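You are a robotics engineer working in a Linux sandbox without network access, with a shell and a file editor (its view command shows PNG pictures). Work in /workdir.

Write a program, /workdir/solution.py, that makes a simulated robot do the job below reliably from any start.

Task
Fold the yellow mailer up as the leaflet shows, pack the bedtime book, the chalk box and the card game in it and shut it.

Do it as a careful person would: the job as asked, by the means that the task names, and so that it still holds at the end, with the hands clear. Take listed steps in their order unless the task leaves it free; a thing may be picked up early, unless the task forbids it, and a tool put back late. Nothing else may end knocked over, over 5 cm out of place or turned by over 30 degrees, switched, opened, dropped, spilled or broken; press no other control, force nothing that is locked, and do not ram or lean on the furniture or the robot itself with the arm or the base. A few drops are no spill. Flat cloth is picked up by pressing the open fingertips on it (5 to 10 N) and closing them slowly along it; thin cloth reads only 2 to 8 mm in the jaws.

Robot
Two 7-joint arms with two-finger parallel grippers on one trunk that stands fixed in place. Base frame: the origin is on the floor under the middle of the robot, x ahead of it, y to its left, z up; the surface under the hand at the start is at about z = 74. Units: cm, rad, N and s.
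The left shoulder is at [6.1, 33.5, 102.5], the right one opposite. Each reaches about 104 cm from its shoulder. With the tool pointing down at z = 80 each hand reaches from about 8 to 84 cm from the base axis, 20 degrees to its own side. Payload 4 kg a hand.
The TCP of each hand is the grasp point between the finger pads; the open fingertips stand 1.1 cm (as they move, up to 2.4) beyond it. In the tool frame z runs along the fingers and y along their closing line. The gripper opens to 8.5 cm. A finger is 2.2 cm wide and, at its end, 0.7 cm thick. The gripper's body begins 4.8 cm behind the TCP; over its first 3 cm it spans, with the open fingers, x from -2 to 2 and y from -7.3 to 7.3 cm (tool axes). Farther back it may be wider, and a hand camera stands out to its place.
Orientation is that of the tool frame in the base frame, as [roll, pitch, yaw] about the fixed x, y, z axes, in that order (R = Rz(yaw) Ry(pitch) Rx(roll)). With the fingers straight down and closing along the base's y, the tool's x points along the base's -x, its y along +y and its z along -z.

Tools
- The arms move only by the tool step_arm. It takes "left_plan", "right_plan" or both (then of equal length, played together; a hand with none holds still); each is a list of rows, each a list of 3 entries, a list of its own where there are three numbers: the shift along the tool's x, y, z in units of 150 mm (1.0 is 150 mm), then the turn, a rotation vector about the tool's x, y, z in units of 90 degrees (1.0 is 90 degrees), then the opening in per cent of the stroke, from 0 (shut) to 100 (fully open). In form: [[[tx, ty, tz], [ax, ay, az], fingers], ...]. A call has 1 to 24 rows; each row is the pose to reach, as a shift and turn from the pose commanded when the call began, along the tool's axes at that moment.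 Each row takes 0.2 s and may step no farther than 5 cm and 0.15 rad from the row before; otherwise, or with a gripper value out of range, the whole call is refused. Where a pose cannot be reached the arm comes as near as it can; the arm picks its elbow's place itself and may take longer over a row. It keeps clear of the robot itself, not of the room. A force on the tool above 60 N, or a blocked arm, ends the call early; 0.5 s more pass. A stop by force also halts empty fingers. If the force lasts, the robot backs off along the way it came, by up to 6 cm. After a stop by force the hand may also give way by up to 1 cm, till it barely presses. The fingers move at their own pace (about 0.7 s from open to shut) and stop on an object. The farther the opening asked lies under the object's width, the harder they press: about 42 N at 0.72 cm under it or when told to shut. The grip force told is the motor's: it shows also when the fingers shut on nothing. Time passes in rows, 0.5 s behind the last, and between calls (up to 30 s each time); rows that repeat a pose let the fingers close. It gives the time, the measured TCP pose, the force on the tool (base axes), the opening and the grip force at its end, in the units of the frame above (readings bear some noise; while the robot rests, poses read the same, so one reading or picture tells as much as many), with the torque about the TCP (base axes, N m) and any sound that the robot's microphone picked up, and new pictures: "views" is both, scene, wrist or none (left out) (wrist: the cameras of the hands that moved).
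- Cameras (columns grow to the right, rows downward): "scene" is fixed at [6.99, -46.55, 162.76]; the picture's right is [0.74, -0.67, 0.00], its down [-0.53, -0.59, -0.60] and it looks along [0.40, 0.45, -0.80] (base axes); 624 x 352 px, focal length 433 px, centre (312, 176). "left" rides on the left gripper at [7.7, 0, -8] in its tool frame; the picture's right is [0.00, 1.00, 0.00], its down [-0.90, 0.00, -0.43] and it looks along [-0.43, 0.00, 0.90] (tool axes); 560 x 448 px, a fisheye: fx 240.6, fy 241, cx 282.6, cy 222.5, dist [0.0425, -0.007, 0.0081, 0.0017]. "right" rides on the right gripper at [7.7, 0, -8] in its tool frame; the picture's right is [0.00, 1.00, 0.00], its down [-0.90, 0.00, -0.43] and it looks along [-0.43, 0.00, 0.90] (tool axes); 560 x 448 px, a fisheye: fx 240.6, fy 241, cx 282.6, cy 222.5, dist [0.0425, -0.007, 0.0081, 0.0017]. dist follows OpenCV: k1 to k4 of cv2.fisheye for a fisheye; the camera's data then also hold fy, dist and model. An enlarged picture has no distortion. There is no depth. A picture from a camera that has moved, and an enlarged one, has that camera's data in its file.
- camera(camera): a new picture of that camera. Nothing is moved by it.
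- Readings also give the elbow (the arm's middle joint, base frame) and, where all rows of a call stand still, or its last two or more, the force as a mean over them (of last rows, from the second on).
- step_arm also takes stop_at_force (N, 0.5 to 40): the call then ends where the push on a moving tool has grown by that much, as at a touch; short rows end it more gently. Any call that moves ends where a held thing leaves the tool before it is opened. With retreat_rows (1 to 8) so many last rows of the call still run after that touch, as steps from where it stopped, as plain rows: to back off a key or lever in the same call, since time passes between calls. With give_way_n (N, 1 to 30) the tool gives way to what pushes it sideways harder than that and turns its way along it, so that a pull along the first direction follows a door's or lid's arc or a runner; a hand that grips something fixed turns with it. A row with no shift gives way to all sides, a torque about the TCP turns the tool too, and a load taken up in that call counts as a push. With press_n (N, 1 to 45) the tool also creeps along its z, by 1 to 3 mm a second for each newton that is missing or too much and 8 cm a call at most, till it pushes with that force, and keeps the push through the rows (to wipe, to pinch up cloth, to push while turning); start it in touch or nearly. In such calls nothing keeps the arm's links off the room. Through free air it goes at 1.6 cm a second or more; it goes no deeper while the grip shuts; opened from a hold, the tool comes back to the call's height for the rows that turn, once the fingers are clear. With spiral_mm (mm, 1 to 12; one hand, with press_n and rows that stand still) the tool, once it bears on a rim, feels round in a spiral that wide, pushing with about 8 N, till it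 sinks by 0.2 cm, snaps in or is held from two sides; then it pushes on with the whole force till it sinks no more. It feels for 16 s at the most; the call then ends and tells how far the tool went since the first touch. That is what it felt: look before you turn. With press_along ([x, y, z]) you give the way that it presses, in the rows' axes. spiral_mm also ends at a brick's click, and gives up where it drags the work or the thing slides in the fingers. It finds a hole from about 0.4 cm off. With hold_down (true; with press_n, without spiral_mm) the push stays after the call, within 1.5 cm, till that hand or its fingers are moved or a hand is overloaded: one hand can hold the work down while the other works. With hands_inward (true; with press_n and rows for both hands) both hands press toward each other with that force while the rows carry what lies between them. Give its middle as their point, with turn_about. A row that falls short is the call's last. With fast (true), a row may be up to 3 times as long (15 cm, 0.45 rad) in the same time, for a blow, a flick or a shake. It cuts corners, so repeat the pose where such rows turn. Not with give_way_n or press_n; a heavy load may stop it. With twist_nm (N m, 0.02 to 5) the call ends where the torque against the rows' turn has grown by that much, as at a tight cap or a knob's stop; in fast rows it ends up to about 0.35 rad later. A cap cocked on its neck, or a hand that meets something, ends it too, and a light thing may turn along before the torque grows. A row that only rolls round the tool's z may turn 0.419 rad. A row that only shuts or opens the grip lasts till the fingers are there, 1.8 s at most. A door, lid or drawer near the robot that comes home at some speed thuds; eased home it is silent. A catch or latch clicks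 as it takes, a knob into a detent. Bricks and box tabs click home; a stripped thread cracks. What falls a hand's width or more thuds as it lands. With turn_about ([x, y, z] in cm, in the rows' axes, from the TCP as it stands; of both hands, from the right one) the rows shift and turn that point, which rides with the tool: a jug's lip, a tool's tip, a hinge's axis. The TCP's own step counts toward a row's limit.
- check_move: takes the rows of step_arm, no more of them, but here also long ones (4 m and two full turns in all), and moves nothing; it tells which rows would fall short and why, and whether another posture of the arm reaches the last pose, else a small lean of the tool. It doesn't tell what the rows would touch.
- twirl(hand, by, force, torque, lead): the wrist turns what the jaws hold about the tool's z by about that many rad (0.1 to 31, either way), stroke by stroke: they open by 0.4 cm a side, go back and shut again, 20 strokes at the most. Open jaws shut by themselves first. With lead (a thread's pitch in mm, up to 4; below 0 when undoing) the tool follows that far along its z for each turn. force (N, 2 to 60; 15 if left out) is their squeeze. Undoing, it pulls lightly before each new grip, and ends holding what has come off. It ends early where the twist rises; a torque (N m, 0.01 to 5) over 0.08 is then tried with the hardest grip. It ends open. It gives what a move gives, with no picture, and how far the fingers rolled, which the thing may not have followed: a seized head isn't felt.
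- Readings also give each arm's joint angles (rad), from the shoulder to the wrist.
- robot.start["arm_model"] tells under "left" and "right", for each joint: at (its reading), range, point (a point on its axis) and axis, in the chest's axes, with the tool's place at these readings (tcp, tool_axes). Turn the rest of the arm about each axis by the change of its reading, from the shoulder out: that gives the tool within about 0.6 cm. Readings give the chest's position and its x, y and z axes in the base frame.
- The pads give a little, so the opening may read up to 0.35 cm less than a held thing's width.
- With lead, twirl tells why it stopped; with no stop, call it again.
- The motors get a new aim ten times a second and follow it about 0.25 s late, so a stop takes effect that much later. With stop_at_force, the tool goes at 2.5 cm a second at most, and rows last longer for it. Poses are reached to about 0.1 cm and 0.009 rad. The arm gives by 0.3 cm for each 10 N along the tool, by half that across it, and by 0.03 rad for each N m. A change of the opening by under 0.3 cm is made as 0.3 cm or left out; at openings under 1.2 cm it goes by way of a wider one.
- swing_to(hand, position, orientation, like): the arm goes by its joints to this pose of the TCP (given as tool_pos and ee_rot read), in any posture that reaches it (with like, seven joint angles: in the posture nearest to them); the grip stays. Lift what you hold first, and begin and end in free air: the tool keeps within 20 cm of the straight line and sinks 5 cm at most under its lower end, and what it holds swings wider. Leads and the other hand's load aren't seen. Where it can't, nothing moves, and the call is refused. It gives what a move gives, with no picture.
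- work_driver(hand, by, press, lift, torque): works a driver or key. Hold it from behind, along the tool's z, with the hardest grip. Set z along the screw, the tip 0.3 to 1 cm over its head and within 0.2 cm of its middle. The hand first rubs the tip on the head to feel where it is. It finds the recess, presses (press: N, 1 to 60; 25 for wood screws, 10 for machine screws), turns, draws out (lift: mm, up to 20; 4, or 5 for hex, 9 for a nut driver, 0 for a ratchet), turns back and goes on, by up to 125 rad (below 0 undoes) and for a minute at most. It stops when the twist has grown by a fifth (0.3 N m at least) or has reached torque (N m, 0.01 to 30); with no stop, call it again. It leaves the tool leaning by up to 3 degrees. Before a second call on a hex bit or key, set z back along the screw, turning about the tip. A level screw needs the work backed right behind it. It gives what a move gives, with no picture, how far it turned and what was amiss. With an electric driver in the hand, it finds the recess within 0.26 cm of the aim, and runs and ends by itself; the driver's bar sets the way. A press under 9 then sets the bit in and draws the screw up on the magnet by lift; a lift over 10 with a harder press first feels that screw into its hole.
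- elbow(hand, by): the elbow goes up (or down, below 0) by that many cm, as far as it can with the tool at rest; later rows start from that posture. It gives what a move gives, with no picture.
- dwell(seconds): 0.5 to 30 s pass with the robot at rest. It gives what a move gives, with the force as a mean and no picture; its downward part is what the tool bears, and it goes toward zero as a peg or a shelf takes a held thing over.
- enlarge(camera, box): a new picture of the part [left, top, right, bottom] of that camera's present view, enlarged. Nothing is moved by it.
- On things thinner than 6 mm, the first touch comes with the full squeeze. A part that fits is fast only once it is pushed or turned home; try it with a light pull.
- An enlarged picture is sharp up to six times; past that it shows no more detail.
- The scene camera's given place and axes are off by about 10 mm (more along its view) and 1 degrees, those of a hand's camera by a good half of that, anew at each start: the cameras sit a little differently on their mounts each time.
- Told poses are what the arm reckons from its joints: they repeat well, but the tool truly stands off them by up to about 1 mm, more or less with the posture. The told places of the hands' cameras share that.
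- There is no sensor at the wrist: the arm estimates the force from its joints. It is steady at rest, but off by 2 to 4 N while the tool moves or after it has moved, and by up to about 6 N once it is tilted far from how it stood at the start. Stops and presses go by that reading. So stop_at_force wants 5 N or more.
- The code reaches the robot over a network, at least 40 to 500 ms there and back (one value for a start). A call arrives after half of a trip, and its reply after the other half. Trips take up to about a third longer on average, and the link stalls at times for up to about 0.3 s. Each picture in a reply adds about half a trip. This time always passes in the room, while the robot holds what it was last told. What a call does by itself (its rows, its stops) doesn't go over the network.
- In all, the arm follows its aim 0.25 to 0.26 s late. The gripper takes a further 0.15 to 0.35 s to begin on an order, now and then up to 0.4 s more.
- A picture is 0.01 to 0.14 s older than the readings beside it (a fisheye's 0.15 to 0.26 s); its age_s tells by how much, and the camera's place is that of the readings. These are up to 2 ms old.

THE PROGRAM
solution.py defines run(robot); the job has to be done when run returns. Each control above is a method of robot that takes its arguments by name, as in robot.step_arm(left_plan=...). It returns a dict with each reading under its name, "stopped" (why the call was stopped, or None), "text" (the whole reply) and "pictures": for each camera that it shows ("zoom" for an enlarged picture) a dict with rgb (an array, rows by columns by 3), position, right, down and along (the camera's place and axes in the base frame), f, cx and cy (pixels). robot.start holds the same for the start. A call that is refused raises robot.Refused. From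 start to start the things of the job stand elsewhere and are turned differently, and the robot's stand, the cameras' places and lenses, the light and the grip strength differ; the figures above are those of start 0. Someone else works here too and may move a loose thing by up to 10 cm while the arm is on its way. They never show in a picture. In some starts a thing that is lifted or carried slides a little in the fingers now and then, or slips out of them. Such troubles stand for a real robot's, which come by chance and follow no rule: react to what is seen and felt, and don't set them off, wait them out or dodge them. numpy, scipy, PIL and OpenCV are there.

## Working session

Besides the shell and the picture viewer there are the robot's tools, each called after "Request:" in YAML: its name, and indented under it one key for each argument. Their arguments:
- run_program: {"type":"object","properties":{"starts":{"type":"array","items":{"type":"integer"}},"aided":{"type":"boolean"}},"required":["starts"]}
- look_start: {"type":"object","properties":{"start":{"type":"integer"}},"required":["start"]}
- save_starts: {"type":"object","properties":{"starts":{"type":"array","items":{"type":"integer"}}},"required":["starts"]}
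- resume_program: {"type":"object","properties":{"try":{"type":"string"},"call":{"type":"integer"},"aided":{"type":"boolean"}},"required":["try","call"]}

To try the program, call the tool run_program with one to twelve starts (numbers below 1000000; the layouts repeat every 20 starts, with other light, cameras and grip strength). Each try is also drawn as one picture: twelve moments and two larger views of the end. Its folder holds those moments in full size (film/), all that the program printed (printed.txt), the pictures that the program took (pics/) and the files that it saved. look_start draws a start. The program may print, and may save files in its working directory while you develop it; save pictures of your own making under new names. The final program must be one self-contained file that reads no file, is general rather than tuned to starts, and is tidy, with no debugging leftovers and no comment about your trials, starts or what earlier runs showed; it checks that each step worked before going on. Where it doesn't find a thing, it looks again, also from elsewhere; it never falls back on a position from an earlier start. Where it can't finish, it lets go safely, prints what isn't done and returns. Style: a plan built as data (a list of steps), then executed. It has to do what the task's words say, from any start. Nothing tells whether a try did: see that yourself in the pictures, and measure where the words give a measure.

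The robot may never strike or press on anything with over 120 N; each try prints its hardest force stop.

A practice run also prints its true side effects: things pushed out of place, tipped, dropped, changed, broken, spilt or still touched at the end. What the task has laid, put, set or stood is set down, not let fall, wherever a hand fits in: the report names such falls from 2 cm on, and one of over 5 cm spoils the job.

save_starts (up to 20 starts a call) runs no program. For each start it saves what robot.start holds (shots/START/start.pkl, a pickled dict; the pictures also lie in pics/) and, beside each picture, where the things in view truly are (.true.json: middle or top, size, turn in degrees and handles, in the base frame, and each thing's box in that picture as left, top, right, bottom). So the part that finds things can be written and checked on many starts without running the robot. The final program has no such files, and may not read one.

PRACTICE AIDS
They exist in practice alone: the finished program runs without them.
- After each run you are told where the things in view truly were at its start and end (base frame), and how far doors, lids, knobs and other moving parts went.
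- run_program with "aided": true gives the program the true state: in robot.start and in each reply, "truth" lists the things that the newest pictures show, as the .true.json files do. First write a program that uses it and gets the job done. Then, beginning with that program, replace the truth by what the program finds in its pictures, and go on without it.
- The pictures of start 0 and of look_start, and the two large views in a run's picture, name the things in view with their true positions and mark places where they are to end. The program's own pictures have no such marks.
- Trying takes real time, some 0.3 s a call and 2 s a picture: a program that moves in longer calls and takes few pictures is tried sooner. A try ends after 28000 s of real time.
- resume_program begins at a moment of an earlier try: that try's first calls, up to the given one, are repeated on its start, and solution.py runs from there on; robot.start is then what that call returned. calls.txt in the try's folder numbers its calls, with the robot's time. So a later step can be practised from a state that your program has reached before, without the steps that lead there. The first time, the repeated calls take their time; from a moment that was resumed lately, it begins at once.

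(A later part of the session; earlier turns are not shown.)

```bash
cd /workdir && cat src/p2_model.py src/p3_eyes.py
```

```text
# ---------------------------------------------------------------- the mailer

# The mailer's frame: origin under the middle of its base, u toward the lid, v to the left, z up.
# A panel hangs on its parent by a crease through `hinge` and lies flat in the direction `out`.
Panel = namedtuple("Panel", "parent hinge out outline")
CARD = 0.3
TABLE = 74.0


def mirrored(half):
    return half + [(u, -v) for u, v in reversed(half)]


def blank():
    panels = {
        "base": Panel(None, (0, 0), (1, 0), mirrored([(-6.15, 9.83), (6.15, 9.83)])),
        "front": Panel("base", (-6.15, 0), (-1, 0), mirrored([(-13.45, 9.5), (-6.15, 9.5)])),
        "back": Panel("base", (6.15, 0), (1, 0), mirrored([(6.15, 9.5), (13.45, 9.5)])),
        "lid": Panel("back", (13.45, 0), (1, 0), mirrored([(13.45, 8.7), (25.39, 8.7)])),
        "tuck": Panel("lid", (25.39, 0), (1, 0),
                      mirrored([(25.39, 8.25), (30.3, 8.25), (31.6, 7.75), (32.15, 6.4)])),
    }
    ear = [(6.45, 9.5), (6.45, 15.13), (11.9, 15.13), (13.15, 12.7), (13.15, 9.5)]
    wing = [(13.75, 8.7), (13.95, 10.2), (14.7, 11.8), (16.3, 13.55), (18.5, 15.05), (22.5, 15.05),
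            (24.9, 8.7)]
    for side, hand in HANDS.items():
        for name, parent, hinge, outline in [
            ("front ear", "front", (-6.15, 9.5), [(-u, v) for u, v in ear]),
            ("back ear", "back", (6.15, 9.5), ear),
            ("wing", "lid", (13.45, 8.7), wing),
            ("outer", "base", (0, 9.83), [(-6.25, 9.83), (-6.25, 17.12), (6.25, 17.12), (6.25, 9.83)]),
            ("top", f"{hand} outer", (0, 17.12), [(-5.9, 17.12), (-5.9, 17.82), (5.9, 17.82), (5.9, 17.12)]),
            ("inner", f"{hand} top", (0, 17.82), [(-5.9, 17.82), (-5.75, 24.95), (5.75, 24.95), (5.9, 17.82)]),
        ]:
            panels[f"{hand} {name}"] = Panel(parent, (hinge[0], side * hinge[1]), (0, side),
                                             [(u, side * v) for u, v in outline])
    return panels


PANELS = blank()


class Crease(namedtuple("Crease", "point out up")):
    """A crease in the room: its flap points along `out` when flat and along `up` at 90 degrees."""

    def toward(self, angle):
        return self.out * cos(angle) + self.up * sin(angle)

    def at(self, angle, radius, behind=0.0):
        """A point of the flap at this angle, or `behind` its outer face."""
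        return self.point + self.toward(angle) * radius + self.toward(angle - 90) * behind

    def moved(self, shift):
        return self._replace(point=self.point + shift)


class Mailer:
    """Where the mailer lies and how far each crease is folded (degrees)."""

    def __init__(self, origin, yaw, angles=()):
        self.origin, self.yaw = np.array(origin, float), yaw
        self.angles = dict.fromkeys(PANELS, 0.0)
        self.angles.update(angles)

    @property
    def rot(self):
        return turn(UP, self.yaw)

    def along(self, u, v, z):
        return self.rot @ vec(u, v, z)

    def at(self, u, v, z):
        return self.origin + self.along(u, v, z)

    def folded(self, angles):
        return Mailer(self.origin, self.yaw, {**self.angles, **angles})

    def changed(self, change, creases=()):
        """Shifted in x and y, turned, and folded further at these creases, by the values in `change`."""
        angles = {name: self.angles[name] + by for name, by in zip(creases, change[3:])}
        return Mailer(self.origin + vec(*change[:2], 0), self.yaw + change[2], {**self.angles, **angles})

    def frames(self):
        """For each panel, the rotation and shift that take its flat points (u, v, 0) into the room."""
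        frames = {"base": (self.rot, self.origin + UP * CARD / 2)}
        for name, panel in PANELS.items():
            if panel.parent:
                rot, shift = frames[panel.parent]
                fold = turn((panel.out[1], -panel.out[0], 0), self.angles[name])
                hinge = vec(*panel.hinge, 0)
                frames[name] = (rot @ fold, shift + rot @ (hinge - fold @ hinge))
        return frames

    def crease(self, name):
        panel = PANELS[name]
        rot, shift = self.frames()[panel.parent]
        return Crease(rot @ vec(*panel.hinge, 0) + shift, rot @ vec(*panel.out, 0), rot[:, 2])


# ---------------------------------------------------------------- seeing

def sample(image, pixels):
    """The image's values at these pixels (any shape, ending in 2); 0 outside it."""
    grid = pixels.reshape(-1, pixels.shape[-2], 2).astype(np.float32)
    return cv2.remap(image, grid, None, cv2.INTER_LINEAR).reshape(pixels.shape[:-1] + image.shape[2:])


class View:
    """A hand camera's picture. `mount` corrects the camera's told place: a shift, then a turn."""

    def __init__(self, picture, mount):
        self.picture, self.mount = picture, mount
        self.told = np.column_stack([picture[axis] for axis in ("right", "down", "along")])
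        rgb = cv2.GaussianBlur(np.asarray(picture["rgb"], np.float32), (0, 0), 0.7)
        light = rgb.max(2)
        grey = (light - rgb.min(2) < 0.3 * light) & (light > 30)
        white = np.median(rgb[grey & (light >= np.percentile(light[grey], 60))], 0)
        self.rgb = rgb / white
        light = self.rgb.max(2)
        self.chroma = self.rgb[..., :2].min(2) - self.rgb[..., 2]
        yellowness = self.chroma / (light + 0.05)
        vivid = yellowness[(yellowness > 0.33) & (light > 0.5)]
        yellow = (yellowness > 0.72 * (np.median(vivid) if vivid.size else 0.5)) & (light > 0.12)
        self.yellow = np.float32(np.where(yellow, 1, np.where(light > 0.4, -1, 0)))  # dark: a hand may hide it

    @cached_property
    def edges(self):
        """For each pixel, the direction of the edge there (at twice its angle) times its clearness, 0 to 1."""
        shade = np.log(self.rgb[..., 1] + 0.05)
        x, y = cv2.Scharr(shade, -1, 1, 0, scale=1 / 32), cv2.Scharr(shade, -1, 0, 1, scale=1 / 32)
        tensor = cv2.GaussianBlur(np.dstack([x * x - y * y, 2 * x * y, x * x + y * y]), (0, 0), 0.8)
        return tensor[..., :2] / (tensor[..., 2:] + 0.06 ** 2)

    def edge_match(self, pixels, normals):
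        """How clearly an edge with each of these normals runs through each of these pixels."""
        x, y = normals[..., 0], normals[..., 1]
        return (sample(self.edges, pixels) * np.stack([x * x - y * y, 2 * x * y], -1)).sum(-1)

    def pose(self):
        return self.picture["position"] + self.told @ self.mount[:3], self.told @ cv2.Rodrigues(self.mount[3:])[0]

    def pixels(self, points):
        lens, (origin, axes) = self.picture, self.pose()
        seen = (points - origin) @ axes
        radius = np.hypot(seen[..., 0], seen[..., 1]) + 1e-9
        angle = np.minimum(np.arctan2(radius, seen[..., 2]), 1.7)
        bent = angle * np.polyval([*lens["dist"][::-1], 1], angle ** 2)
        return seen[..., :2] * (bent / radius)[..., None] * (lens["f"], lens["fy"]) + (lens["cx"] - 0.5, lens["cy"] - 0.5)


def edge_points():
    """Points along the edges of all panels: each one's panel, flat place and outward direction."""
    points = []
    for index, panel in enumerate(PANELS.values()):
        corners = np.array([(u, v, 0) for u, v in panel.outline])
        following = np.roll(corners, -1, 0)
        sense = np.sign(np.cross(corners, following)[:, 2].sum())
        for a, b in zip(corners, following):
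            count = int(np.ceil(np.linalg.norm(b - a) / 0.6))
            points += [(index, a + (b - a) * (k + 0.5) / count, sense * np.cross(unit(b - a), UP)) for k in range(count)]
    return map(np.array, zip(*points))


EDGE_PANEL, EDGE_FLAT, EDGE_OUTWARD = edge_points()
EDGE_SPLITS = np.flatnonzero(np.diff(EDGE_PANEL)) + 1


def edge_pixels(frames, view, beyond=0.0):
    rot, shift = (np.array(part)[EDGE_PANEL] for part in zip(*frames.values()))
    return view.pixels(np.einsum("nij,nj->ni", rot, EDGE_FLAT + beyond * EDGE_OUTWARD) + shift)


def edge_normals(pixels):
    ahead = np.vstack([np.roll(p, -1, 0) - np.roll(p, 1, 0) for p in np.split(pixels, EDGE_SPLITS)])
    return ahead[:, ::-1] * (1, -1) / (np.linalg.norm(ahead, axis=1)[:, None] + 1e-9)


def silhouette(pixels, view):
    mask = np.zeros(view.yellow.shape, np.uint8)
    for polygon in np.split(np.int32(pixels * 16), EDGE_SPLITS):
        cv2.fillPoly(mask, [polygon], 1, shift=4)
    return mask


def overlap(box, views):
    """The yellow under the mailer's silhouette, less the other colours there, in square cm."""
    frames, total = box.frames(), 0.0
    for view in views:
        mask = silhouette(edge_pixels(frames, view), view)
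        pixel_size = (view.picture["position"][2] - TABLE) / view.picture["f"]
        total += cv2.mean(view.yellow, mask)[0] * cv2.countNonZero(mask) * pixel_size ** 2
    return total


Rim = namedtuple("Rim", "shown found normals pixels")


def find_rim(box, view, reach):
    """For the edge points on the silhouette, the place within `reach` pixels where the yellow ends."""
    frames = box.frames()
    pixels = edge_pixels(frames, view)
    normals = edge_normals(pixels)
    normals *= np.sign((normals * (edge_pixels(frames, view, 0.1) - pixels)).sum(1))[:, None]
    steps = np.arange(-reach, reach + 0.1, 0.5)

    def across(image, offsets):
        return sample(image, pixels[:, None] + np.reshape(offsets, (-1, 1)) * normals[:, None])

    free = across(np.float32(silhouette(pixels, view)), (2, 3.5, 5)).max(1) < 0.3
    drop = across(view.chroma, steps - 1) - across(view.chroma, steps + 1)
    ends = (across(view.yellow, steps - 2) > 0.5) & (across(view.yellow, steps + 2.5) < 0.5)
    best = np.argmax(drop * ends * (1 - 0.4 * abs(steps) / reach), 1)[:, None]
    peak = np.maximum(drop - 0.6 * np.take_along_axis(drop, best, 1), 0) * (abs(steps - steps[best]) < 1.6)
    offsets = (peak * steps).sum(1) / (peak.sum(1) + 1e-9)
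    found = free & ((drop * ends).max(1) > 0.06)
    shown = free & (abs(across(view.yellow, (-3, 3))).min(1) > 0.5)
    return Rim(shown, found, normals[found], (pixels + offsets[:, None] * normals)[found])


def rim_errors(box, views, rims):
    frames = box.frames()
    return np.concatenate([((edge_pixels(frames, view)[rim.found] - rim.pixels) * rim.normals).sum(1)
                           for view, rim in zip(views, rims)])


def agreement(box, views):
    """The share of the silhouette in sight along which the yellow ends within two pixels."""
    rims = [find_rim(box, view, 2) for view in views]
    return sum((rim.found & rim.shown).sum() for rim in rims) / (sum(rim.shown.sum() for rim in rims) + 10)


def climb(score, steps, rounds):
    """Look for the changes that give the highest score, one at a time, in ever smaller steps."""
    change = np.zeros(len(steps))
    best = score(change)
    for scale in rounds:
        for step in np.vstack([np.diag(steps), -np.diag(steps)]) * scale:
            while (tried := score(change + step)) > best:
                change, best = change + step, tried
    return best, change


def place_roughly(guess, views):
    """Slide and turn a guess onto the yellow. Returns its score as well."""
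    score, change = climb(lambda change: overlap(guess.changed(change), views), vec(1, 1, 4), (3, 2, 1, 1, 0.5, 0.25))
    return score, guess.changed(change)


def fold_roughly(guess, views, creases):
    def score(change):
        return overlap(guess.changed(change, creases), views) - 0.15 * abs(change[3:]).sum()

    return guess.changed(climb(score, vec(0.5, 0.5, 2, *[8] * len(creases)), (2, 1, 0.5, 0.5, 0.25))[1], creases)


def fit_rim(guess, views, creases=(), mounts=()):
    """Fit the mailer's place, these creases and these camera mounts to the rim of the yellow."""
    count = 3 + len(creases)
    spread = np.array([30, 30, 90] + [6] * len(creases) + [0.5, 0.5, 0.5, 0.01, 0.01, 0.01] * len(mounts))
    change = np.zeros(len(spread))

    def changed(change):
        for mount, value in zip(mounts, (change * spread)[count:].reshape(-1, 6)):
            mount[:] = value
        return guess.changed(change * spread, creases)

    for reach in (14, 7, 4, 2.5) if mounts else (7, 4, 2.5):
        rims = [find_rim(changed(change), view, reach) for view in views]
        change = least_squares(lambda change: np.r_[rim_errors(changed(change), views, rims), change], change,
                               loss="cauchy", f_scale=reach / 4, x_scale="jac", max_nfev=8).x
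    return changed(change)


def flap_angle(box, view, name):
    """The fold of a flap that shows only against other card, from its edges."""
    panel = PANELS[name]
    free = (EDGE_PANEL == list(PANELS).index(name)) & ((EDGE_FLAT[:, :2] - panel.hinge) @ panel.out > 1.5)

    def match(angle):
        pixels = edge_pixels(box.folded({name: angle}).frames(), view)
        return np.maximum(view.edge_match(pixels[free], edge_normals(pixels)[free]), 0).mean()

    return max(range(-40, 125), key=match)
```

```bash
cd /workdir && cat src/p4_fold.py src/p5_pack.py
```

```text
# ---------------------------------------------------------------- hand movements

SET_TIME = 6.0  # seconds for which a fold is held; card keeps about 0.6 of a held fold


class Job:
    """The robot, what it knows of the mailer, and the small moves that the steps are made of."""

    def __init__(self, robot):
        self.arms = Arms(robot)
        self.eyes = Eyes(robot, self.arms)
        self.box = None

    def axes(self, wrist, camera):
        return tool_axes(self.box.along(*wrist), self.box.along(*camera))

    def tip(self, place, rot, gap, step=4.0, finger=None):
        return tip_way(self.box.at(*place), rot, gap, step, finger and self.box.along(*finger))

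    def parked(self, side):
        """Beside and above the mailer, out of every flap's way, with the camera on it."""
        return self.tip((-2, 23 * side, 27), self.axes((0, side * 1.1, 1), (0, -side, 0)), OPEN)

    def withdrawn(self, side, distance, step=2.0):
        return self.arms.shifted(side, -distance * self.arms.aim[side].rot[:, 2], step)

    def press(self, side, u, v, gap, lean):
        """Pin the blank to the table with both fingertips."""
        rot = self.axes((0, side * sin(lean), cos(lean)), (0, -side, 0))
        touch = CARD + 1.1 * sin(lean)
        near = self.tip((u, v, touch + 1), rot, gap, 2.0)
        return [near._replace(pos=near.pos - 8 * rot[:, 2], step=4.0), near,
                self.tip((u, v, touch - 1.6), rot, gap, 0.6)]

    def let_up(self, side):
        up = self.arms.shifted(side, 2.3 * UP, 1.0)
        return [up, up._replace(pos=up.pos - 8 * up.rot[:, 2], step=3.0)]

    def lift_edge(self, side, crease, length, camera):
        """Raise a flap that lies flat: the back of a finger bears on its edge and takes it along.

        A first, low lift leaves the edge off the table, so that the second gets a deeper hold."""
        rot = tool_axes(crease.toward(90), self.box.along(*camera))

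        def nail(angle, radius, height, step):
            return tip_way(crease.at(angle, radius) + 0.75 * crease.out + (height - CARD / 2) * UP, rot, 0, step)

        clear = length + 1.2
        for bearing, top in ((length - 1.4, 32), (length - 0.9, 56)):
            self.arms.go(side, nail(0, clear + 1, 6, 4.0), nail(0, clear, 0.8, 2.0), nail(0, clear, -0.3, 0.5),
                         nail(0, bearing, -0.3, 0.4))
            self.arms.go(side, *[nail(angle, bearing, -0.3, 0.4) for angle in np.linspace(6, top, 6)])
            self.arms.wait(SET_TIME / 2)
            self.arms.go(side, nail(0.6 * top, length, -0.3, 1.5), nail(0.3 * top, clear + 1, 0, 1.5))


def backed_off(way, distance):
    return way._replace(pos=way.pos - distance * way.rot[:, 2], step=4.0)


def behind(crease, angle, length, overlap, rot, step=1.5):
    """Shut fingers, turned as given, against the outer face of a flap, `overlap` in from its far edge."""
    wrist = -rot[:, 2]
    slope = max(angle, np.degrees(np.arctan2(wrist @ crease.up, wrist @ crease.out)))
    normal = crease.toward(slope - 90)
    corners = vec((1.1, 0.75, 0), (0.8, 1.3, -0.5))
    stand_off = max(corners[:, :2] @ abs(normal @ rot)[:2] - corners[:, 2] * (normal @ rot)[2]) + CARD / 2
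    return tip_way(crease.at(angle, length) - overlap * crease.toward(slope) + stand_off * normal, rot, 0.0, step)


def square(job, goal):
    arms, box = job.arms, job.box

    def on_blank(side, share, height, step):
        at = Mailer(box.origin + 1.1 * share * (goal - box.origin), box.yaw * (0.5 - 1.25 * share))
        rot = tool_axes(at.along(0, side * sin(30), cos(30)), at.along(0, -side, 0))
        return tip_way(at.at(0, 11.5 * side, CARD + 0.55 + height), rot, 2.0, step)

    arms.together({side: [on_blank(side, 0, 8, 4.0), on_blank(side, 0, 1, 3.0), on_blank(side, 0, -0.9, 0.6)] for side in HANDS})
    arms.together({side: [on_blank(side, share, -0.9, 4.5) for share in np.linspace(0, 1, 16)] for side in HANDS})
    job.box = Mailer(goal, 0)
    arms.together({side: [on_blank(side, 1, 1, 0.8), on_blank(side, 1, 10, 4.0), job.parked(side)] for side in HANDS})


def raise_front(job, fold=165):
    arms, box = job.arms, job.box
    crease = box.crease("front").moved(box.along(0, -3.5, 0))
    arms.go(LEFT, *job.press(LEFT, 3, 1, 5.0, 45))
    job.lift_edge(RIGHT, crease, 7.25, (0, 1, 0))
    arms.go(LEFT, job.let_up(LEFT)[0], *job.press(LEFT, 7, 3, 5.0, 45)[1:])
    rot = tool_axes(crease.toward(82), box.along(0, 1, 0))

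    def pushing(angle, step=1.5):
        return behind(crease, angle, np.interp(angle, (40, 70), (6.9, 7.25)), np.interp(angle, (90, 150), (1.7, 2.2)), rot, step)

    low = pushing(16)
    arms.go(RIGHT, low._replace(pos=low.pos + 1.6 * crease.out), low._replace(step=0.6), *[pushing(a) for a in np.linspace(24, fold, 16)])
    arms.wait(SET_TIME + 3)
    arms.go(RIGHT, *[pushing(a) for a in np.linspace(fold, 75, 9)], backed_off(pushing(75), 8), job.parked(RIGHT))


def on_ear(box, wall, ear, gap=0.0, step=2.0):
    """The right jaws round the right back ear, from its far edge."""
    rise = box.crease("back").toward(wall)
    crease = box.folded({"back": wall}).crease("right back ear")
    return tip_way(crease.at(ear, 2.8) + 3.8 * rise, tool_axes(crease.toward(ear) + 0.38 * rise, rise), gap, step)


def raise_back(job):
    arms, box = job.arms, job.box
    crease = box.crease("right back ear").moved(box.along(3.6, 0, 0))
    job.lift_edge(RIGHT, crease, 5.63, (1, 0, 0))
    beside = tip_way(crease.at(10, 6.5), tool_axes(crease.toward(82), box.along(1, 0, 0)), 3.5, 1.5, crease.out)
    arms.go(RIGHT, arms.shifted(RIGHT, 3 * UP)._replace(gap=3.5))
    arms.go(RIGHT, beside._replace(pos=beside.pos + 4 * UP), beside, on_ear(box, 0, 55, 3.5, 1.0))
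    arms.jaws(RIGHT, 0)
    arms.go(LEFT, *job.let_up(LEFT), *job.press(LEFT, 0, 17.5, OPEN, 50))
    path = [on_ear(box, wall, np.interp(wall, (0, 20, 90, 125, 160), (55, 42, 0, -12, -54))) for wall in np.linspace(7, 160, 23)]
    arms.go(RIGHT, *path, path[-1]._replace(pos=path[-1].pos + 1.0 * box.crease("back").toward(255), step=0.3))
    arms.wait(SET_TIME + 3)
    arms.go(RIGHT, *path[:12:-1])
    arms.jaws(RIGHT, 3.5)
    arms.go(RIGHT, job.withdrawn(RIGHT, 7), job.parked(RIGHT))


def fold_ear(job, side, wall, fold=156):
    arms, box = job.arms, job.box.folded({"front": 90, "back": 88})
    crease = box.crease(f"{HANDS[side]} {wall} ear").moved(2.5 * UP)

    def pushing(angle, step=1.5):
        steep = 1.3 if wall == "front" else np.interp(angle, (20, 100), (0.6, 0.75))
        return behind(crease, angle, 5.63, 1.4, tool_axes(crease.toward(np.interp(angle, (20, 100), (0, 24))) + steep * UP, UP), step)

    start = min(-40, job.box.angles[f"{HANDS[side]} {wall} ear"] - 15)
    first = pushing(start, 2.5)
    first = first._replace(pos=first.pos - 1.0 * crease.up)
    arms.go(side, backed_off(first, 9), first)
    arms.go(side, *[pushing(a) for a in np.linspace(start, fold, 17)])
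    arms.wait(SET_TIME)
    arms.go(side, *[pushing(a) for a in np.linspace(fold, 60, 8)], backed_off(pushing(60), 10))


def stand_back(job, side):
    arms = job.arms

    def on_wing(box, angle, gap, step):
        rise = box.crease("lid").toward(box.angles["lid"])
        crease = box.crease(f"{HANDS[side]} wing")
        return tip_way(crease.at(angle, 3.0) + 6.0 * rise, tool_axes(crease.toward(angle) + 0.8 * rise, rise), gap, step)

    around = on_wing(job.box, -5, 6.0, 2.5)
    arms.go(side, backed_off(around, 8), around)
    upright = on_wing(job.box.folded({"back": 91, "lid": 0}), -28, 0, 0.5)
    arms.go(side, upright._replace(gap=2.0))
    arms.jaws(side, 0)
    arms.wait(SET_TIME / 2)
    arms.go(side, on_wing(job.box.folded({"back": 91, "lid": 0}), -10, 0, 0.5))
    arms.jaws(side, 5)
    arms.go(side, job.withdrawn(side, 6, 3.0), job.parked(side))


def on_front(job, side, box, gap, step):
    rot = tool_axes(box.along(0, side * sin(40), cos(40)), box.along(0, -side, 0))
    return tip_way(box.at(-6.15, 3.5 * side, 4.9), rot, gap, step)


def hold_front(job, side):
    arms = job.arms
    grip = on_front(job, side, job.box, 4.0, 1.5)
    arms.go(side, job.parked(side), grip._replace(pos=grip.pos + 6 * UP, step=4.0), grip)
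    arms.jaws(side, 0)


def let_go(job, side, gap=3.0):
    job.arms.jaws(side, gap)
    job.arms.go(side, job.withdrawn(side, 8, 2.5), job.parked(side))


def tilted(job, side, degrees):
    """The hand that holds the mailer, turned about the base's edge on its own side."""
    at, pivot, rot = job.arms.aim[side], job.box.at(0, 9.83 * side, 0), turn(job.box.along(-side, 0, 0), degrees)
    return Way(pivot + rot @ (at.pos - pivot), rot @ at.rot, at.gap, 0.3)


def roll_side(job, side):
    arms, box = job.arms, job.box
    root = box.crease(f"{HANDS[side]} outer").moved(box.along(-0.5, 0, 0))

    def ridge(outer, inner):
        return root._replace(point=root.at(outer, 7.29) + 0.7 * root.toward((outer + inner) / 2))

    def lifting(outer, inner, step=1.5):
        lean, roll = np.interp(outer, (20, 80), (42, 0)), np.interp(outer, (20, 70), (70, 0))
        rot = job.axes((-0.27, side * sin(lean), cos(lean)), (-cos(roll), -side * sin(roll), 0))
        return behind(ridge(outer, inner), inner, 7.1, 2.6, rot, step)

    upright = job.axes((-0.27, 0, 1), (-1, 0, 0))

    def rolling(outer, inner, backing, step=0.8):
        touch = ridge(outer, inner).at(inner, 4.0, CARD / 2)
        return tip_way(touch, upright, backing - (touch - root.point) @ root.out, step, -root.out)

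    level = arms.aim[-side]._replace(step=0.3)
    under = lifting(16, 16)
    arms.together({-side: [tilted(job, -side, 9)], side: [under._replace(pos=under.pos + 3 * root.out + 10 * UP, step=4.0)]})
    arms.go(side, under._replace(pos=under.pos + 3 * root.out, step=3.0), under, lifting(18, 30), lifting(20, 45))
    arms.go(-side, level)
    arms.go(side, *[lifting(a, a + np.interp(a, (20, 70), (35, 60))) for a in range(20, 71, 10)])
    arms.go(side, rolling(80, 145, 2.5, 1.0), rolling(90, 160, 2.5, 1.0),
            *[rolling(92, inner, np.interp(inner, (205, 230), (2.2, 0.3))) for inner in range(170, 231, 10)])


def lock_side(job, side):
    arms = job.arms
    upright = job.axes((-0.27, 0, 1), (-1, 0, 0))

    def astride(gap, height, step=0.6):
        return job.tip((-0.5, side * (10.0 - max(gap, 1.0) / 2), height), upright, gap, step)

    arms.go(side, astride(3.2, 4.2), astride(3.4, 1.5))
    arms.go(side, *[astride(*pair) for pair in np.repeat(((2.6, 1.5), (2.0, 1.7), (1.4, 1.9), (0.3, 2.1)), 3, 0)])
    for _ in range(4):
        if arms.gap(side) > 1.3:
            arms.wait(SET_TIME / 2)
    arms.go(side, astride(0.3, 0.7, 0.2))
    arms.wait(SET_TIME / 2)
    arms.jaws(side, 2.5)
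    arms.go(side, astride(0, 10, 2.0)._replace(gap=2.5), astride(0, 10))
    arms.go(side, astride(0, 8.3), astride(0, 7.0, 0.3))
    arms.go(side, astride(0, 12, 2.0), job.parked(side))


def let_up(job, side):
    job.arms.go(side, *job.let_up(side), job.parked(side))


def slide(job, side, goal):
    """Bring the mailer, held by its front wall, square to the robot at this place."""
    at, back = job.arms.aim[side], job.box.rot.T
    job.arms.go(side, Way(goal + back @ (at.pos - job.box.origin), back @ at.rot, at.gap, 0.6))
    job.box = Mailer(goal, 0, job.box.angles)


# ---------------------------------------------------------------- packing

Gift = namedtuple("Gift", "name length width")
GIFTS = [Gift("bedtime book", 8.0, 5.6), Gift("chalk box", 9.2, 4.8), Gift("card game", 8.8, 5.6)]
THICK = 1.6


def pack(job, level):
    arms, gift = job.arms, GIFTS[level]
    foot, heading = job.eyes.gift(gift)
    heading = (heading - 15) % 180 + 15
    rot = tool_axes(UP, vec(cos(heading), sin(heading), 0))
    clear, grip = gift.width + 2.0, gift.width - 0.35
    arms.go(RIGHT, tip_way(foot + 16 * UP, rot, clear), tip_way(foot + 4 * UP, rot, clear, 3.0))
    arms.go(RIGHT, tip_way(foot + 0.25 * UP, rot, grip, 1.0)._replace(gap=clear))
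    arms.jaws(RIGHT, grip)
    square_on = job.axes((0, 0, 1), (-1, 0, 0))
    floor = CARD + level * THICK + 0.25
    arms.go(RIGHT, arms.shifted(RIGHT, 14 * UP, 2.0), job.tip((0.3, -20, 14), square_on, grip), job.tip((0.3, 0, 14), square_on, grip, 3.0), carrying=True)
    arms.go(RIGHT, job.tip((0.3, 0, floor + 1.5), square_on, grip, 2.0), carrying=True)
    arms.move({RIGHT: [job.tip((0.3, 0, floor - 0.15), square_on, grip, 0.3)]}, stop_at_force=8)
    arms.jaws(RIGHT, gift.width + 1.5)
    arms.go(RIGHT, arms.shifted(RIGHT, (14 - floor) * UP, 2.5), job.tip((0, -20, 16), square_on, clear))
```

```bash
cd /workdir && cat src/p6_close.py src/dev.py e_full.py build.sh lg; cat ed.py lk.py v.py tr.py
```

```text
# ---------------------------------------------------------------- shutting

def bend_tuck(job, fold=132):
    arms = job.arms
    around = on_tuck(job, RIGHT, 0, 0, 5.0)
    arms.go(RIGHT, backed_off(around, 10), around)
    arms.jaws(RIGHT, 0)
    arms.go(RIGHT, *[on_tuck(job, RIGHT, *pair, 0) for pair in np.linspace((0, 0), (-25, fold), 16)])
    arms.wait(SET_TIME)
    arms.go(RIGHT, *[on_tuck(job, RIGHT, *pair, 0) for pair in np.linspace((-25, fold), HELD, 8)])
    arms.go(RIGHT, arms.shifted(RIGHT, -0.4 * UP, 0.2))


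HELD = (-4, 68)


def on_tuck(job, side, lid, tuck, gap, step=2.0):
    crease = job.box.folded({"back": 90, "lid": lid}).crease("tuck")
    outward, length = job.box.along(0, side, 0), crease.toward(tuck)
    return tip_way(crease.at(tuck, 3.5) + 5.4 * outward, tool_axes(outward + 0.55 * length, -side * length), gap, step)


def hand_over(job):
    arms = job.arms
    around = on_tuck(job, LEFT, *HELD, 3.0)
    arms.go(LEFT, backed_off(around, 10), around)
    arms.jaws(LEFT, 0)
    arms.go(LEFT, arms.shifted(LEFT, -0.4 * UP, 0.2))
    let_go(job, RIGHT)


def free_tuck(job):
    job.arms.go(LEFT, on_tuck(job, LEFT, 0, 80, 0, 0.4))
    let_go(job, LEFT, 1.6)


def fold_wing(job, side, fold=162):
    arms = job.arms
    crease = job.box.folded({"back": 90, "lid": 0}).crease(f"{HANDS[side]} wing").moved(6.0 * UP)
    rot = tool_axes(crease.out + 0.3 * UP, UP)

    def pushing(angle, step=1.5):
        touch = behind(crease, angle, 6.3, 1.5, rot)
        pad = touch.pos + rot[:, 2] * tip_reach(0)
        return tip_way(pad, rot, 6.5, step, crease.up)

    def pinching(angle, play=0.0, step=1.5):
        pad = crease.at(angle, 4.8, CARD / 2) + 0.3 * crease.out
        return tip_way(pad, rot, (pad - crease.point) @ crease.up + CARD / 2 + play, step, crease.up)

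    first = pushing(-35, 2.5)
    arms.go(side, backed_off(first, 8), first)
    arms.go(side, *[pushing(a) for a in np.linspace(-35, 85, 11)],
            *[pinching(a, np.interp(a, (100, 135), (1.5, 0))) for a in np.linspace(100, fold, 10)])
    arms.wait(SET_TIME + 2)
    arms.go(side, *[pinching(a, np.interp(a, (100, 135), (1.5, 0))) for a in np.linspace(fold, 80, 10)])
    arms.go(side, job.withdrawn(side, 8, 3.0))


def back_up(job):
    rot = job.axes((0.42, -0.9, 1), (1, 0, 0))
    job.arms.go(RIGHT, job.tip((9, -14, 14), rot, 0), job.tip((9, 1, 12), rot, 0), job.tip((9, 1, 4), rot, 0, 2.5), job.tip((7.35, 1, 4), rot, 0, 0.5))


def tuck_in(job, fold=118):
    arms = job.arms

    def astride(lid, tuck, clear=0.0, step=0.6):
        box = job.box.folded({"back": 90, "lid": lid})
        crease = box.crease("tuck")
        on_lid, on_flap = crease.at(0, -4.3, CARD / 2), crease.at(tuck, 4.3, CARD / 2)
        lean = max(-12, lid + tuck / 2 - 90)
        away = box.along(-sin(lean), 0, cos(lean))
        rot = tool_axes(away + box.along(0, 0.7, 0), box.along(0, -1, 0))
        return tip_way(on_flap + (0.63 + clear) * away + box.along(0, -0.9, 0), rot, np.linalg.norm(on_lid - on_flap), step, box.along(-1, 0, 0))

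    lid, tuck = job.box.angles["lid"], job.box.angles["tuck"]
    above = astride(lid, tuck, 3, 4.0)
    arms.go(LEFT, above._replace(pos=above.pos + job.box.along(0, 18, 2)), above, astride(lid, tuck, 0, 1.0))
    arms.go(LEFT, *[astride(a, tuck + 2, 0, 1.0) for a in np.linspace(lid, 42, 10)])
    back_up(job)
    arms.go(LEFT, *[astride(*pair) for pair in np.linspace((42, tuck + 2), (46, fold), 10)])
    arms.go(LEFT, *[astride(a, fold - 0.25 * (a - 46)) for a in np.linspace(46, 63, 6)])
    arms.go(LEFT, *[astride(*pair) for pair in np.linspace((63, fold - 4), (68, 70), 6)], *[astride(*pair) for pair in np.linspace((68, 70), (90, 5), 9)])
    arms.wait(SET_TIME / 2)
    arms.go(LEFT, arms.shifted(LEFT, 3 * UP, 1.0))


def press_lid(job):
    rot = job.axes((0, 0.7, 1), (0, -1, 0))
    job.arms.go(LEFT, job.tip((-4.3, -0.9, 11), rot, 0))
    job.arms.go(LEFT, job.tip((-4.3, -0.9, 7.3), rot, 0, 0.4))
    job.arms.wait(SET_TIME / 2)
    job.arms.go(LEFT, job.tip((-4.3, -0.9, 11), rot, 0, 0.6), job.tip((-4.3, 4, 18), rot, 0), job.parked(LEFT))
    job.arms.go(RIGHT, job.arms.shifted(RIGHT, job.box.along(2, 0, 0), 1.0), job.arms.shifted(RIGHT, job.box.along(2, 0, 14)), job.parked(RIGHT))


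# ---------------------------------------------------------------- DEV
import builtins
np.set_printoptions(precision=1,suppress=True,linewidth=200)
if 'LOCAL' not in globals():
    _log=open('log.txt','w')
    def print(*a,**k): builtins.print(*a,**k,file=_log,flush=True)
def _short(n): return n.replace('yellow mailer ','').replace('lid wing','wing').replace('wall top','top').replace(' wall','').replace(' flap','')
_T={}
def truth_update(r):
    for x in r.get('truth') or []: _T[x['name']]=x
    return {x['name']:x for x in r.get('truth') or []}
def truth_box():
    m=_T['yellow mailer']
    return Mailer((*m['centre'][:2],74.0),(m['yaw']+90+90)%180-90,{_short(k):x['now'] for k,x in _T.items() if 'now' in x and k.startswith('yellow')})
def box_text(b):
    return '(%.1f %.1f %.1f) '%(*b.origin[:2],b.yaw)+' '.join('%s=%d'%(''.join(w[0] for w in k.split()),round(v)) for k,v in b.angles.items() if abs(v)>1.5)
_prev={}
class Spy:
    def __init__(s,r): s.r=r; s.n=0; s.start=r.start; s.Refused=r.Refused; truth_update(r.start)
    def __getattr__(s,name):
        def call(**k):
            import sys
            r=getattr(s.r,name)(**k); s.n+=1; t=truth_update(r)
            if name=='camera' and 'LOCAL' not in globals():
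                import pickle
                p=dict(r['pictures'][k['camera']]); p['rgb']=cv2.imencode('.png',p['rgb'])[1]
                pickle.dump(dict(n=s.n,cam=k['camera'],pic=p,truth=dict(_T),fresh=list(t)),open('looks.pkl','ab'))
            if name in('step_arm','dwell'):
                f=sys._getframe(1)
                while f.f_code.co_name in('play','move','go','together','jaws','wait'): f=f.f_back
                now={''.join(w[0] for w in _short(k).split()):x['now'] for k,x in t.items() if 'now' in x}
                m=_T['yellow mailer']
                for w,e in(('back',1),('front',-1)):
                    x=t.get('yellow mailer right %s ear'%w) or t.get('yellow mailer left %s ear'%w)
                    if x and w[0] not in now:
                        d=turn(UP,m['yaw']+90).T@x['axis']*(e if 'left' in x['name'] else -e); now[w[0]]=(np.degrees(np.arctan2(d[2],e*d[0]))+30)%360-30
                ch=' '.join('%s=%d'%(k,v) for k,v in now.items() if abs(v-_prev.get(k,0))>1.5)
                _prev.update({k:v for k,v in now.items() if abs(v-_prev.get(k,0))>1.5}); m=t.get('yellow mailer')
                extra=[l for l in r['text'].split('\n') if l and not l.startswith(('left_','right_','chest','clock')) and 'joints allow' not in l]
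                print('[%d] %s:%d t%.0f'%(s.n,f.f_code.co_name,f.f_lineno-f.f_code.co_firstlineno,r['clock']),*['%s%s g%.1f e%d'%(h[0].upper(),np.round(r[h+'_force']).astype(int),r[h+'_finger_gap'],r[h+'_elbow'][2]) for h in('left','right') if h+'_plan' in k or name=='dwell'],
                      '(%.1f %.1f %.1f %d t%d)'%(*m['centre'][:2],m['centre'][2]-74.1,m['yaw']+90,m['tilt']) if m else '',ch,extra or '',s.r.report() if hasattr(s.r,'report') and 'LOCAL' in globals() else '')
            return r
        return call
class TruthEyes:
    def __init__(s,robot,arms): s.robot=robot
def tlook(job):
    [job.arms.robot.camera(camera=c) for c in('left','right')]; job.box=truth_box(); print('LOOK',box_text(job.box))
if 'Eyes' not in globals(): Eyes=TruthEyes
def truth_gift(name):
    x=_T[name]; return vec(*x['centre'][:2],x['foot_top_z'][0]), x['yaw']+(90 if x['size'][1]>x['size'][0] else 0)
TruthEyes.gift=lambda s,g:truth_gift(g.name)
def run(robot):
    job=Job(Spy(robot)); tlook(job); a=job.arms; L,R=1,-1
    c=Mailer(job.box.origin,0)
    def both(f):
        job.box=c; a.move({s:[f(s)] for s in HANDS}); tlook(job)
    both(lambda s:job.tip((2,13*s,25),job.axes((0,0.2*s,1),(-1,0,0)),OPEN))
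    both(job.parked)
    both(lambda s:job.tip((6,16*s,24),job.axes((0,0.3*s,1),(1,0,0)),OPEN))
    both(job.parked)
    def sq(job):
        for k in range(3):
            goal=vec(np.clip(c.origin[0],43,47),27,74)
            if abs(job.box.yaw)>3 or np.linalg.norm(job.box.origin-goal)>2: square(job,goal); tlook(job)
    def overtray(job):
        a.move({-1:[tip_way(vec(50,-25,100),tool_axes(UP,vec(-1,0.5,0)),OPEN)]}); a.robot.camera(camera='right')
    def park(job,s): a.go(s,job.parked(s))
    try:
        for f,*x in [(sq,),(raise_front,),(raise_back,),(hold_front,R),(let_up,L),(fold_ear,L,'back'),(fold_ear,L,'front'),(hold_front,L),(let_go,R),(fold_ear,R,'back'),(fold_ear,R,'front'),(stand_back,R),
            (roll_side,R),(lock_side,R),(hold_front,R),(let_go,L),(roll_side,L),(lock_side,L),(let_go,R),(overtray,),(pack,0),(pack,1),(pack,2),(park,R),(hold_front,L),(slide,L,vec(48,22,74)),(bend_tuck,),(let_go,L),(fold_wing,L),(hand_over,),(fold_wing,R),(let_go,R),(free_tuck,),(tuck_in,),(press_lid,)]:
            print('STEP',f.__name__,x); f(job,*x); tlook(job); A=job.box.angles
            if f is not sq and A['front']<70 or f is raise_back and A['back']<70 or f is lock_side and A[HANDS[x[0]]+' top']<60: break
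    except Failed as e: print('FAIL',e)
#!/bin/sh
cat src/p[1-7]*.py src/dev.py $1 > solution.py; python3 -c "compile(open('solution.py').read(),'s','exec')"
#!/bin/sh
# lg [n runs] [width] [first line]
for d in $(ls -d runs/*/ | tail -${1:-1}); do echo $d $(date +%T); tail -n +${3:-1} $d/log.txt | cut -c1-${2:-190}; done
import re
class Ed:
    def __init__(s,f): s.f=f; s.s=open(f).read()
    def fn(s,new):
        new=new.strip('\n'); head=re.match(r'(def|class) \w+',new).group(0)
        m0=re.search(r'^'+head+r'\b',s.s,re.M)
        if not m0: s.s=s.s.rstrip('\n')+'\n\n\n'+new+'\n'; return s.save()
        i=m0.start(); m=re.search(r'\n\n\n',s.s[i:]); s.s=s.s[:i]+new+(s.s[i+m.start():] if m else '\n'); return s.save()
    def rm(s,name):
        i=re.search(r'^(def|class) '+name+r'\b',s.s,re.M).start(); m=re.search(r'\n\n\n',s.s[i:]); s.s=s.s[:i]+(s.s[i+m.end():] if m else ''); return s.save()
    def rep(s,a,b,all=False):
        assert s.s.count(a)==1 or all and a in s.s,(s.s.count(a),a); s.s=s.s.replace(a,b); return s.save()
    def save(s): open(s.f,'w').write(s.s); return s
import pickle,cv2,numpy as np
def looks(run):
    out=[]
    with open(f'/workdir/runs/{run}/looks.pkl','rb') as f:
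        while True:
            try: d=pickle.load(f)
            except EOFError: break
            d['pic']['rgb']=cv2.imdecode(d['pic']['rgb'],1); out.append(d)
    return out
import time,sys
from lk import *
exec(''.join(open('src/'+f).read() for f in('p1_core.py','p2_model.py','p3_eyes.py')))
np.set_printoptions(precision=2,suppress=True,linewidth=200)
def short(n): return n.replace('yellow mailer ','').replace('lid wing','wing').replace('wall top','top').replace(' wall','').replace(' flap','')
def tbox(T,flat=False):
    m=T['yellow mailer']; b=Mailer((*m['centre'][:2],74.0),(m['yaw']+180)%180-90,{short(k):x['now'] for k,x in T.items() if 'now' in x and k.startswith('yellow')})
    if flat:
        P={short(k):np.array(x['centre'][:2]) for k,x in T.items() if 'now' in x}; d=0
        for k in P:
            if k.startswith('left') and 'right'+k[4:] in P: e=P[k]-P['right'+k[4:]]; d=d+e*np.linalg.norm(e)
        if np.ndim(d): b.yaw=np.degrees(np.arctan2(-d[0],d[1]))
    return b
def draw(view,box,scale=1,match=True):
    im=cv2.resize(view.picture['rgb'],None,fx=scale,fy=scale); px=edge_pixels(box.frames(),view)
    for p in np.split(np.int32(((px+.5)*scale-.5)*16),EDGE_SPLITS): cv2.polylines(im,[p],True,(0,0,255),1,cv2.LINE_AA,4)
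    return im
import json,sys
def truth(s):
    out={}
    for c in ['scene','left','right']:
        d=json.load(open(f'shots/{s}/pics/000_{c}.true.json'))
        for k,v in d.items():
            if isinstance(v,list):
                for x in v: out[x['name']]=x
    return out
if __name__=='__main__':
    import pickle
    for s in range(20):
        t=truth(s)
        st=pickle.load(open(f'shots/{s}/start.pkl','rb'))
        print('---',s,st['left_tool_pos'],st['right_tool_pos'],st['chest position'],st['pictures']['scene']['position'])
        for k,x in t.items():
            if 'size' in x: print('  ',k,x.get('centre',x.get('top')),x['size'],x['yaw'],x.get('foot_top_z'))
        print('  ',[k.replace('yellow mailer ','') for k,x in t.items() if 'size' not in x])
```

```bash
cd /workdir && cat c3.py c1.py; cat mont.py; cat loc.py t2.py; wc -l mock.py; python3 tr.py | head -40
```

```text
from v import *
import ast
def expect(name,x,A):
    h=HANDS.get(x[0]) if x else None
    return {'raise_front':{'front':91,'left front ear':-34,'right front ear':-34},'raise_back':{'back':88,'left back ear':-15,'right back ear':-15},
     'fold_ear':{f'{h} {x[-1] if x else 0} ear':87},'stand_back':{'back':88,'right wing':-10},'lock_side':{f'{h} outer':89.7,f'{h} top':85,f'{h} inner':95,f'{h} front ear':90,f'{h} back ear':90,'front':90,'back':89.3},
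     'bend_tuck':{'tuck':68,'lid':-4},'fold_wing':{f'{h} wing':95},'press_lid':{'lid':91,'tuck':88}}.get(name,{})
def seq(run):
    L=looks(run); byn={d['n']:d for d in L}; P=[(d,byn[d['n']+1]) for d in L if d['cam']=='left']
    names=[]; cur=None
    for l in open(f'runs/{run}/log.txt'):
        if l.startswith('STEP'): n,x=l[5:].split(' ',1); cur=(n,ast.literal_eval(x) if 'array' not in x else [])
        if l.startswith('LOOK'): names.append(cur)
    return list(zip(names,P))
if __name__=='__main__':
  for run in sys.argv[1:]:
    S=seq(run); mo=[np.zeros(6),np.zeros(6)]; mk=lambda p:[View(d['pic'],m) for d,m in zip(p,mo)]
    V=sum([mk(p) for _,p in S[:3]],[]); box=fit_rim(tbox(S[2][1][1]['truth']),V,(),mo); locked=set(); tiles=[]; nom=dict(box.angles)
    for st,p in S[5:]:
        if st[0] in('roll_side','tuck_in','overtray','hold_front'): continue
        t=time.time(); V=mk(p); ex=expect(*st,box.angles); tb=tbox(p[1]['truth'])
        V=[v for v in V if v.picture['position'][2]>109]
        if not V: nom.update(ex); continue
        if st[0]=='lock_side': locked|=set(ex)
        if st[0] in('sq','slide'): box=Mailer(tb.origin+(1.5,-1.5,0),tb.yaw+4,box.angles)
        box=box.folded(nom); nom.update(ex)
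        G=[box.folded({k:box.angles[k]+s*(v-box.angles[k]) for k,v in ex.items()}) for s in((1,.66,.33,0) if ex else (1,))]
        sc=[place_roughly(g,V) for g in G]; g=sc[int(np.argmax([s[0]-2*i for i,s in enumerate(sc)]))][1]
        free=[k for k in PANELS if k!='base' and k not in locked and not(('ear' in k or 'wing' in k) and g.angles[k]>70) and (g.angles[k]!=0 or k in('lid','tuck','left wing','right wing') and g.angles['back'])]
        box=fit_rim(fold_roughly(g,V,free),V,free); fresh={short(k) for d in p for k in d['fresh']}
        print(len(V),'%-10s %-12s'%(st[0],st[1]),(box.origin-tb.origin)[:2],'%.1f q%.2f %.1fs'%(box.yaw-tb.yaw,agreement(box,V),time.time()-t),' '.join('%s %d/%d'%(''.join(w[0] for w in k.split()),box.angles[k],tb.angles[k]) for k in free if k in fresh and abs(box.angles[k]-tb.angles[k])>2.5))
        tiles.append(np.vstack([draw(v,box) for v in V]))
    pickle.dump(tiles,open('pics/tiles.pkl','wb'))
from lk import *; from tr import truth; from cam import project
def col(p,P,r=2):
    q=project(p,P); x,y=np.round(q).astype(int)
    if not(5<x<555 and 5<y<280) or np.hypot(x-282,y-222)>265: return None
    return np.median(p['rgb'][y-r:y+r+1,x-r:x+r+1].reshape(-1,3),0)
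def f(c,w):
    if c is None: return '      -         '
    d=c/w*w.mean(); return '%.2f/%.2f s%.2f '%((c[1]-c[2])/(c[0]-c[2]+.01),(d[1]-d[2])/(d[0]-d[2]+.01),1-d.min()/d.max())
for s in range(0,20):
    st=pickle.load(open(f'shots/{s}/start.pkl','rb')); t=truth(s); m=np.array(t['yellow mailer']['centre'])
    for c in('left','right')[s%2:][:1]:
        p=st['pictures'][c]; im=p['rgb'].astype(float); mx=im.max(2); k=(mx>0.6*np.percentile(mx,95))&(mx-im.min(2)<0.3*mx); w=np.median(im[k],0)
        tr=t.get('gift tray'); 
        if tr: a=np.radians(tr['yaw']); tp=np.array(tr['centre'])+5.9*np.array([np.cos(a),np.sin(a),0])
        print(s,c[0],w,col(p,m),'card',f(col(p,m),w),'floor',f(col(p,np.array([-10,-60,0.])),w),'tray',f(col(p,tp,0),w) if tr else '')
import sys
from PIL import Image, ImageDraw
def mont(files,out,cols=3,scale=1.0,label=True):
    ims=[Image.open(f).convert('RGB') if isinstance(f,str) else f for f in files]
    w=max(i.width for i in ims);h=max(i.height for i in ims)
    rows=(len(ims)+cols-1)//cols
    W=Image.new('RGB',(w*cols,h*rows))
    for k,i in enumerate(ims):
        W.paste(i,((k%cols)*w,(k//cols)*h))
        if label and isinstance(files[k],str):
            ImageDraw.Draw(W).text(((k%cols)*w+3,(k//cols)*h+3),files[k].split('/')[-1],fill=(255,0,0))
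    if scale!=1: W=W.resize((int(W.width*scale),int(W.height*scale)),Image.LANCZOS)
    W.save(out)
if __name__=='__main__':
    mont(sys.argv[4:],sys.argv[1],int(sys.argv[2]),float(sys.argv[3]))
import mock,numpy as np
LOCAL=1
def load():
    g={'LOCAL':1}
    exec(compile(''.join(open('src/'+f).read() for f in('p1_core.py','p2_model.py','p4_fold.py','p6_close.py','dev.py')),'sol','exec'),g); g['Eyes']=g['TruthEyes']; return g
def begin(preset={},refs={},quiet=False,**kw):
    g=load(); m=mock.Mock(**kw); 
    if quiet: g['print']=lambda *a,**k:None
    job=g['Job'](g['Spy'](m)); job.box=g['truth_box']()
    pr=g.get('print'); g['print']=lambda *a,**k:None
    job.arms.together({s:[job.parked(s)] for s in(1,-1)})
    m.preset(preset,refs); job.look=lambda:g['tlook'](job); job.look(); job.arms.jaws(1,3.5); m.frames=[]
    g['print']=pr or print
    return g,m,job
from loc import *
import sys
F={'front':90,'back':90}
for h in('left','right'): F.update({h+' '+n:90 for n in('front ear','back ear','outer','top','inner')})
F['right wing']=-11
g,m,job=begin(F,dict.fromkeys(F,88)|{'right wing':-9},c=(47,24),yaw=0,items=True,mut=0.3)
try:
    for f,*a in [('hold_front',1),('bend_tuck',),('let_go',1),('fold_wing',1),('hand_over',),('fold_wing',-1),('let_go',-1),('free_tuck',),('tuck_in',),('press_lid',)]:
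        g[f](job,*a); job.look()
except g['Failed'] as e: print('FAIL',e)
m.film('pics/m.png',n=20,az=215,el=25,dist=75,at=[0,0,12])
192 mock.py
--- 0 [53.22, 11.15, 97.47] [52.35, -34.51, 98.51] [0.01, 0.02, 102.48] [  6.99 -46.55 162.76]
   yellow mailer [43.0, 9.8, 74.1] [19.6, 12.3, 0.3] -80.0 [74.0, 74.3]
   bedtime book [42.8, -41.4, 75.3] [5.6, 8.0, 1.6] 32.0 [74.5, 76.1]
   yellow mailer inside [43.4, 9.9, 74.3] [15.2, 9.6] -80.0 None
   chalk box [50.3, -36.8, 75.3] [9.2, 4.8, 1.6] -58.0 [74.5, 76.1]
   card game [57.8, -32.2, 75.3] [8.8, 5.6, 1.6] -58.0 [74.5, 76.1]
   gift tray [50.3, -36.8, 74.5] [15.0, 29.0, 1.0] -58.0 [74.0, 75.0]
   ['back wall', 'lid', 'right back ear', 'left back ear', 'right lid wing', 'left lid wing', 'right outer wall', 'left outer wall', 'tuck flap', 'right wall top']
--- 1 [44.65, 11.14, 105.02] [46.37, -28.37, 106.18] [-0.01, -0.01, 102.49] [ 17.82  64.94 140.98]
   yellow mailer [44.3, 11.9, 74.1] [19.6, 12.3, 0.3] -119.0 [74.0, 74.3]
   bedtime book [53.2, -39.5, 75.3] [5.6, 8.0, 1.6] 109.0 [74.5, 76.1]
   yellow mailer inside [44.6, 11.7, 74.3] [15.2, 9.6] -119.0 None
   chalk box [50.3, -31.2, 75.3] [9.2, 4.8, 1.6] 19.0 [74.5, 76.1]
   card game [47.4, -22.9, 75.3] [8.8, 5.6, 1.6] 19.0 [74.5, 76.1]
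   gift tray [50.3, -31.2, 74.5] [15.0, 29.0, 1.0] 19.0 [74.0, 75.0]
   ['back wall', 'front wall', 'right outer wall', 'left outer wall', 'right back ear', 'left back ear', 'right front ear', 'left front ear', 'right wall top', 'left wall top']
--- 2 [49.33, 22.79, 102.7] [51.1, -18.81, 100.85] [-0.01, 0.0, 102.48] [ -8.24  91.1  162.48]
   yellow mailer [54.6, 20.7, 74.1] [19.6, 12.3, 0.3] -54.0 [74.0, 74.3]
   bedtime book [55.8, -20.8, 75.3] [5.6, 8.0, 1.6] -3.0 [74.5, 76.1]
   yellow mailer inside [54.9, 21.0, 74.3] [15.2, 9.6] -54.0 None
   chalk box [64.6, -21.3, 75.3] [9.2, 4.8, 1.6] -93.0 [74.5, 76.1]
   card game [73.4, -21.8, 75.3] [8.8, 5.6, 1.6] -93.0 [74.5, 76.1]
   gift tray [64.6, -21.3, 74.5] [15.0, 29.0, 1.0] -93.0 [74.0, 75.0]
   ['front wall', 'left outer wall', 'left front ear', 'left wall top', 'back wall', 'left back ear', 'left inner wall', 'right front ear', 'right outer wall', 'right back ear']
--- 3 [48.41, 24.69, 106.62] [49.68, -22.01, 103.63] [0.0, 0.02, 102.5] [ 26.44  79.77 133.6 ]
   yellow mailer [44.0, 18.5, 74.1] [19.6, 12.3, 0.3] -79.0 [74.0, 74.3]
   bedtime book [42.8, -20.6, 75.3] [5.6, 8.0, 1.6] 27.0 [74.5, 76.1]
   yellow mailer inside [44.4, 18.6, 74.3] [15.2, 9.6] -79.0 None
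   chalk box [50.6, -16.6, 75.3] [9.2, 4.8, 1.6] -63.0 [74.5, 76.1]
   card game [58.5, -12.6, 75.3] [8.8, 5.6, 1.6] -63.0 [74.5, 76.1]
   gift tray [50.6, -16.6, 74.5] [15.0, 29.0, 1.0] -63.0 [74.0, 75.0]
   ['back wall', 'left back ear', 'left outer wall', 'left wall top', 'right inner wall', 'lid', 'left lid wing', 'front wall', 'left front ear', 'left inner wall']
--- 4 [45.44, 7.16, 107.12] [47.37, -26.66, 101.87] [-0.01, -0.01, 102.48] [ 18.76  61.31 152.62]
   yellow mailer [50.4, 12.9, 74.1] [19.6, 12.3, 0.3] -29.0 [74.0, 74.3]
   bedtime book [52.0, -34.4, 75.3] [5.6, 8.0, 1.6] 37.0 [74.5, 76.1]
   yellow mailer inside [50.6, 13.3, 74.3] [15.2, 9.6] -29.0 None
   chalk box [59.0, -29.2, 75.3] [9.2, 4.8, 1.6] -53.0 [74.5, 76.1]
   card game [66.1, -23.9, 75.3] [8.8, 5.6, 1.6] -53.0 [74.5, 76.1]
   gift tray [59.0, -29.2, 74.5] [15.0, 29.0, 1.0] -53.0 [74.0, 75.0]
   ['front wall', 'left front ear', 'left outer wall', 'right front ear', 'right outer wall', 'back wall', 'left wall top', 'left back ear', 'right wall top', 'left inner wall']
```

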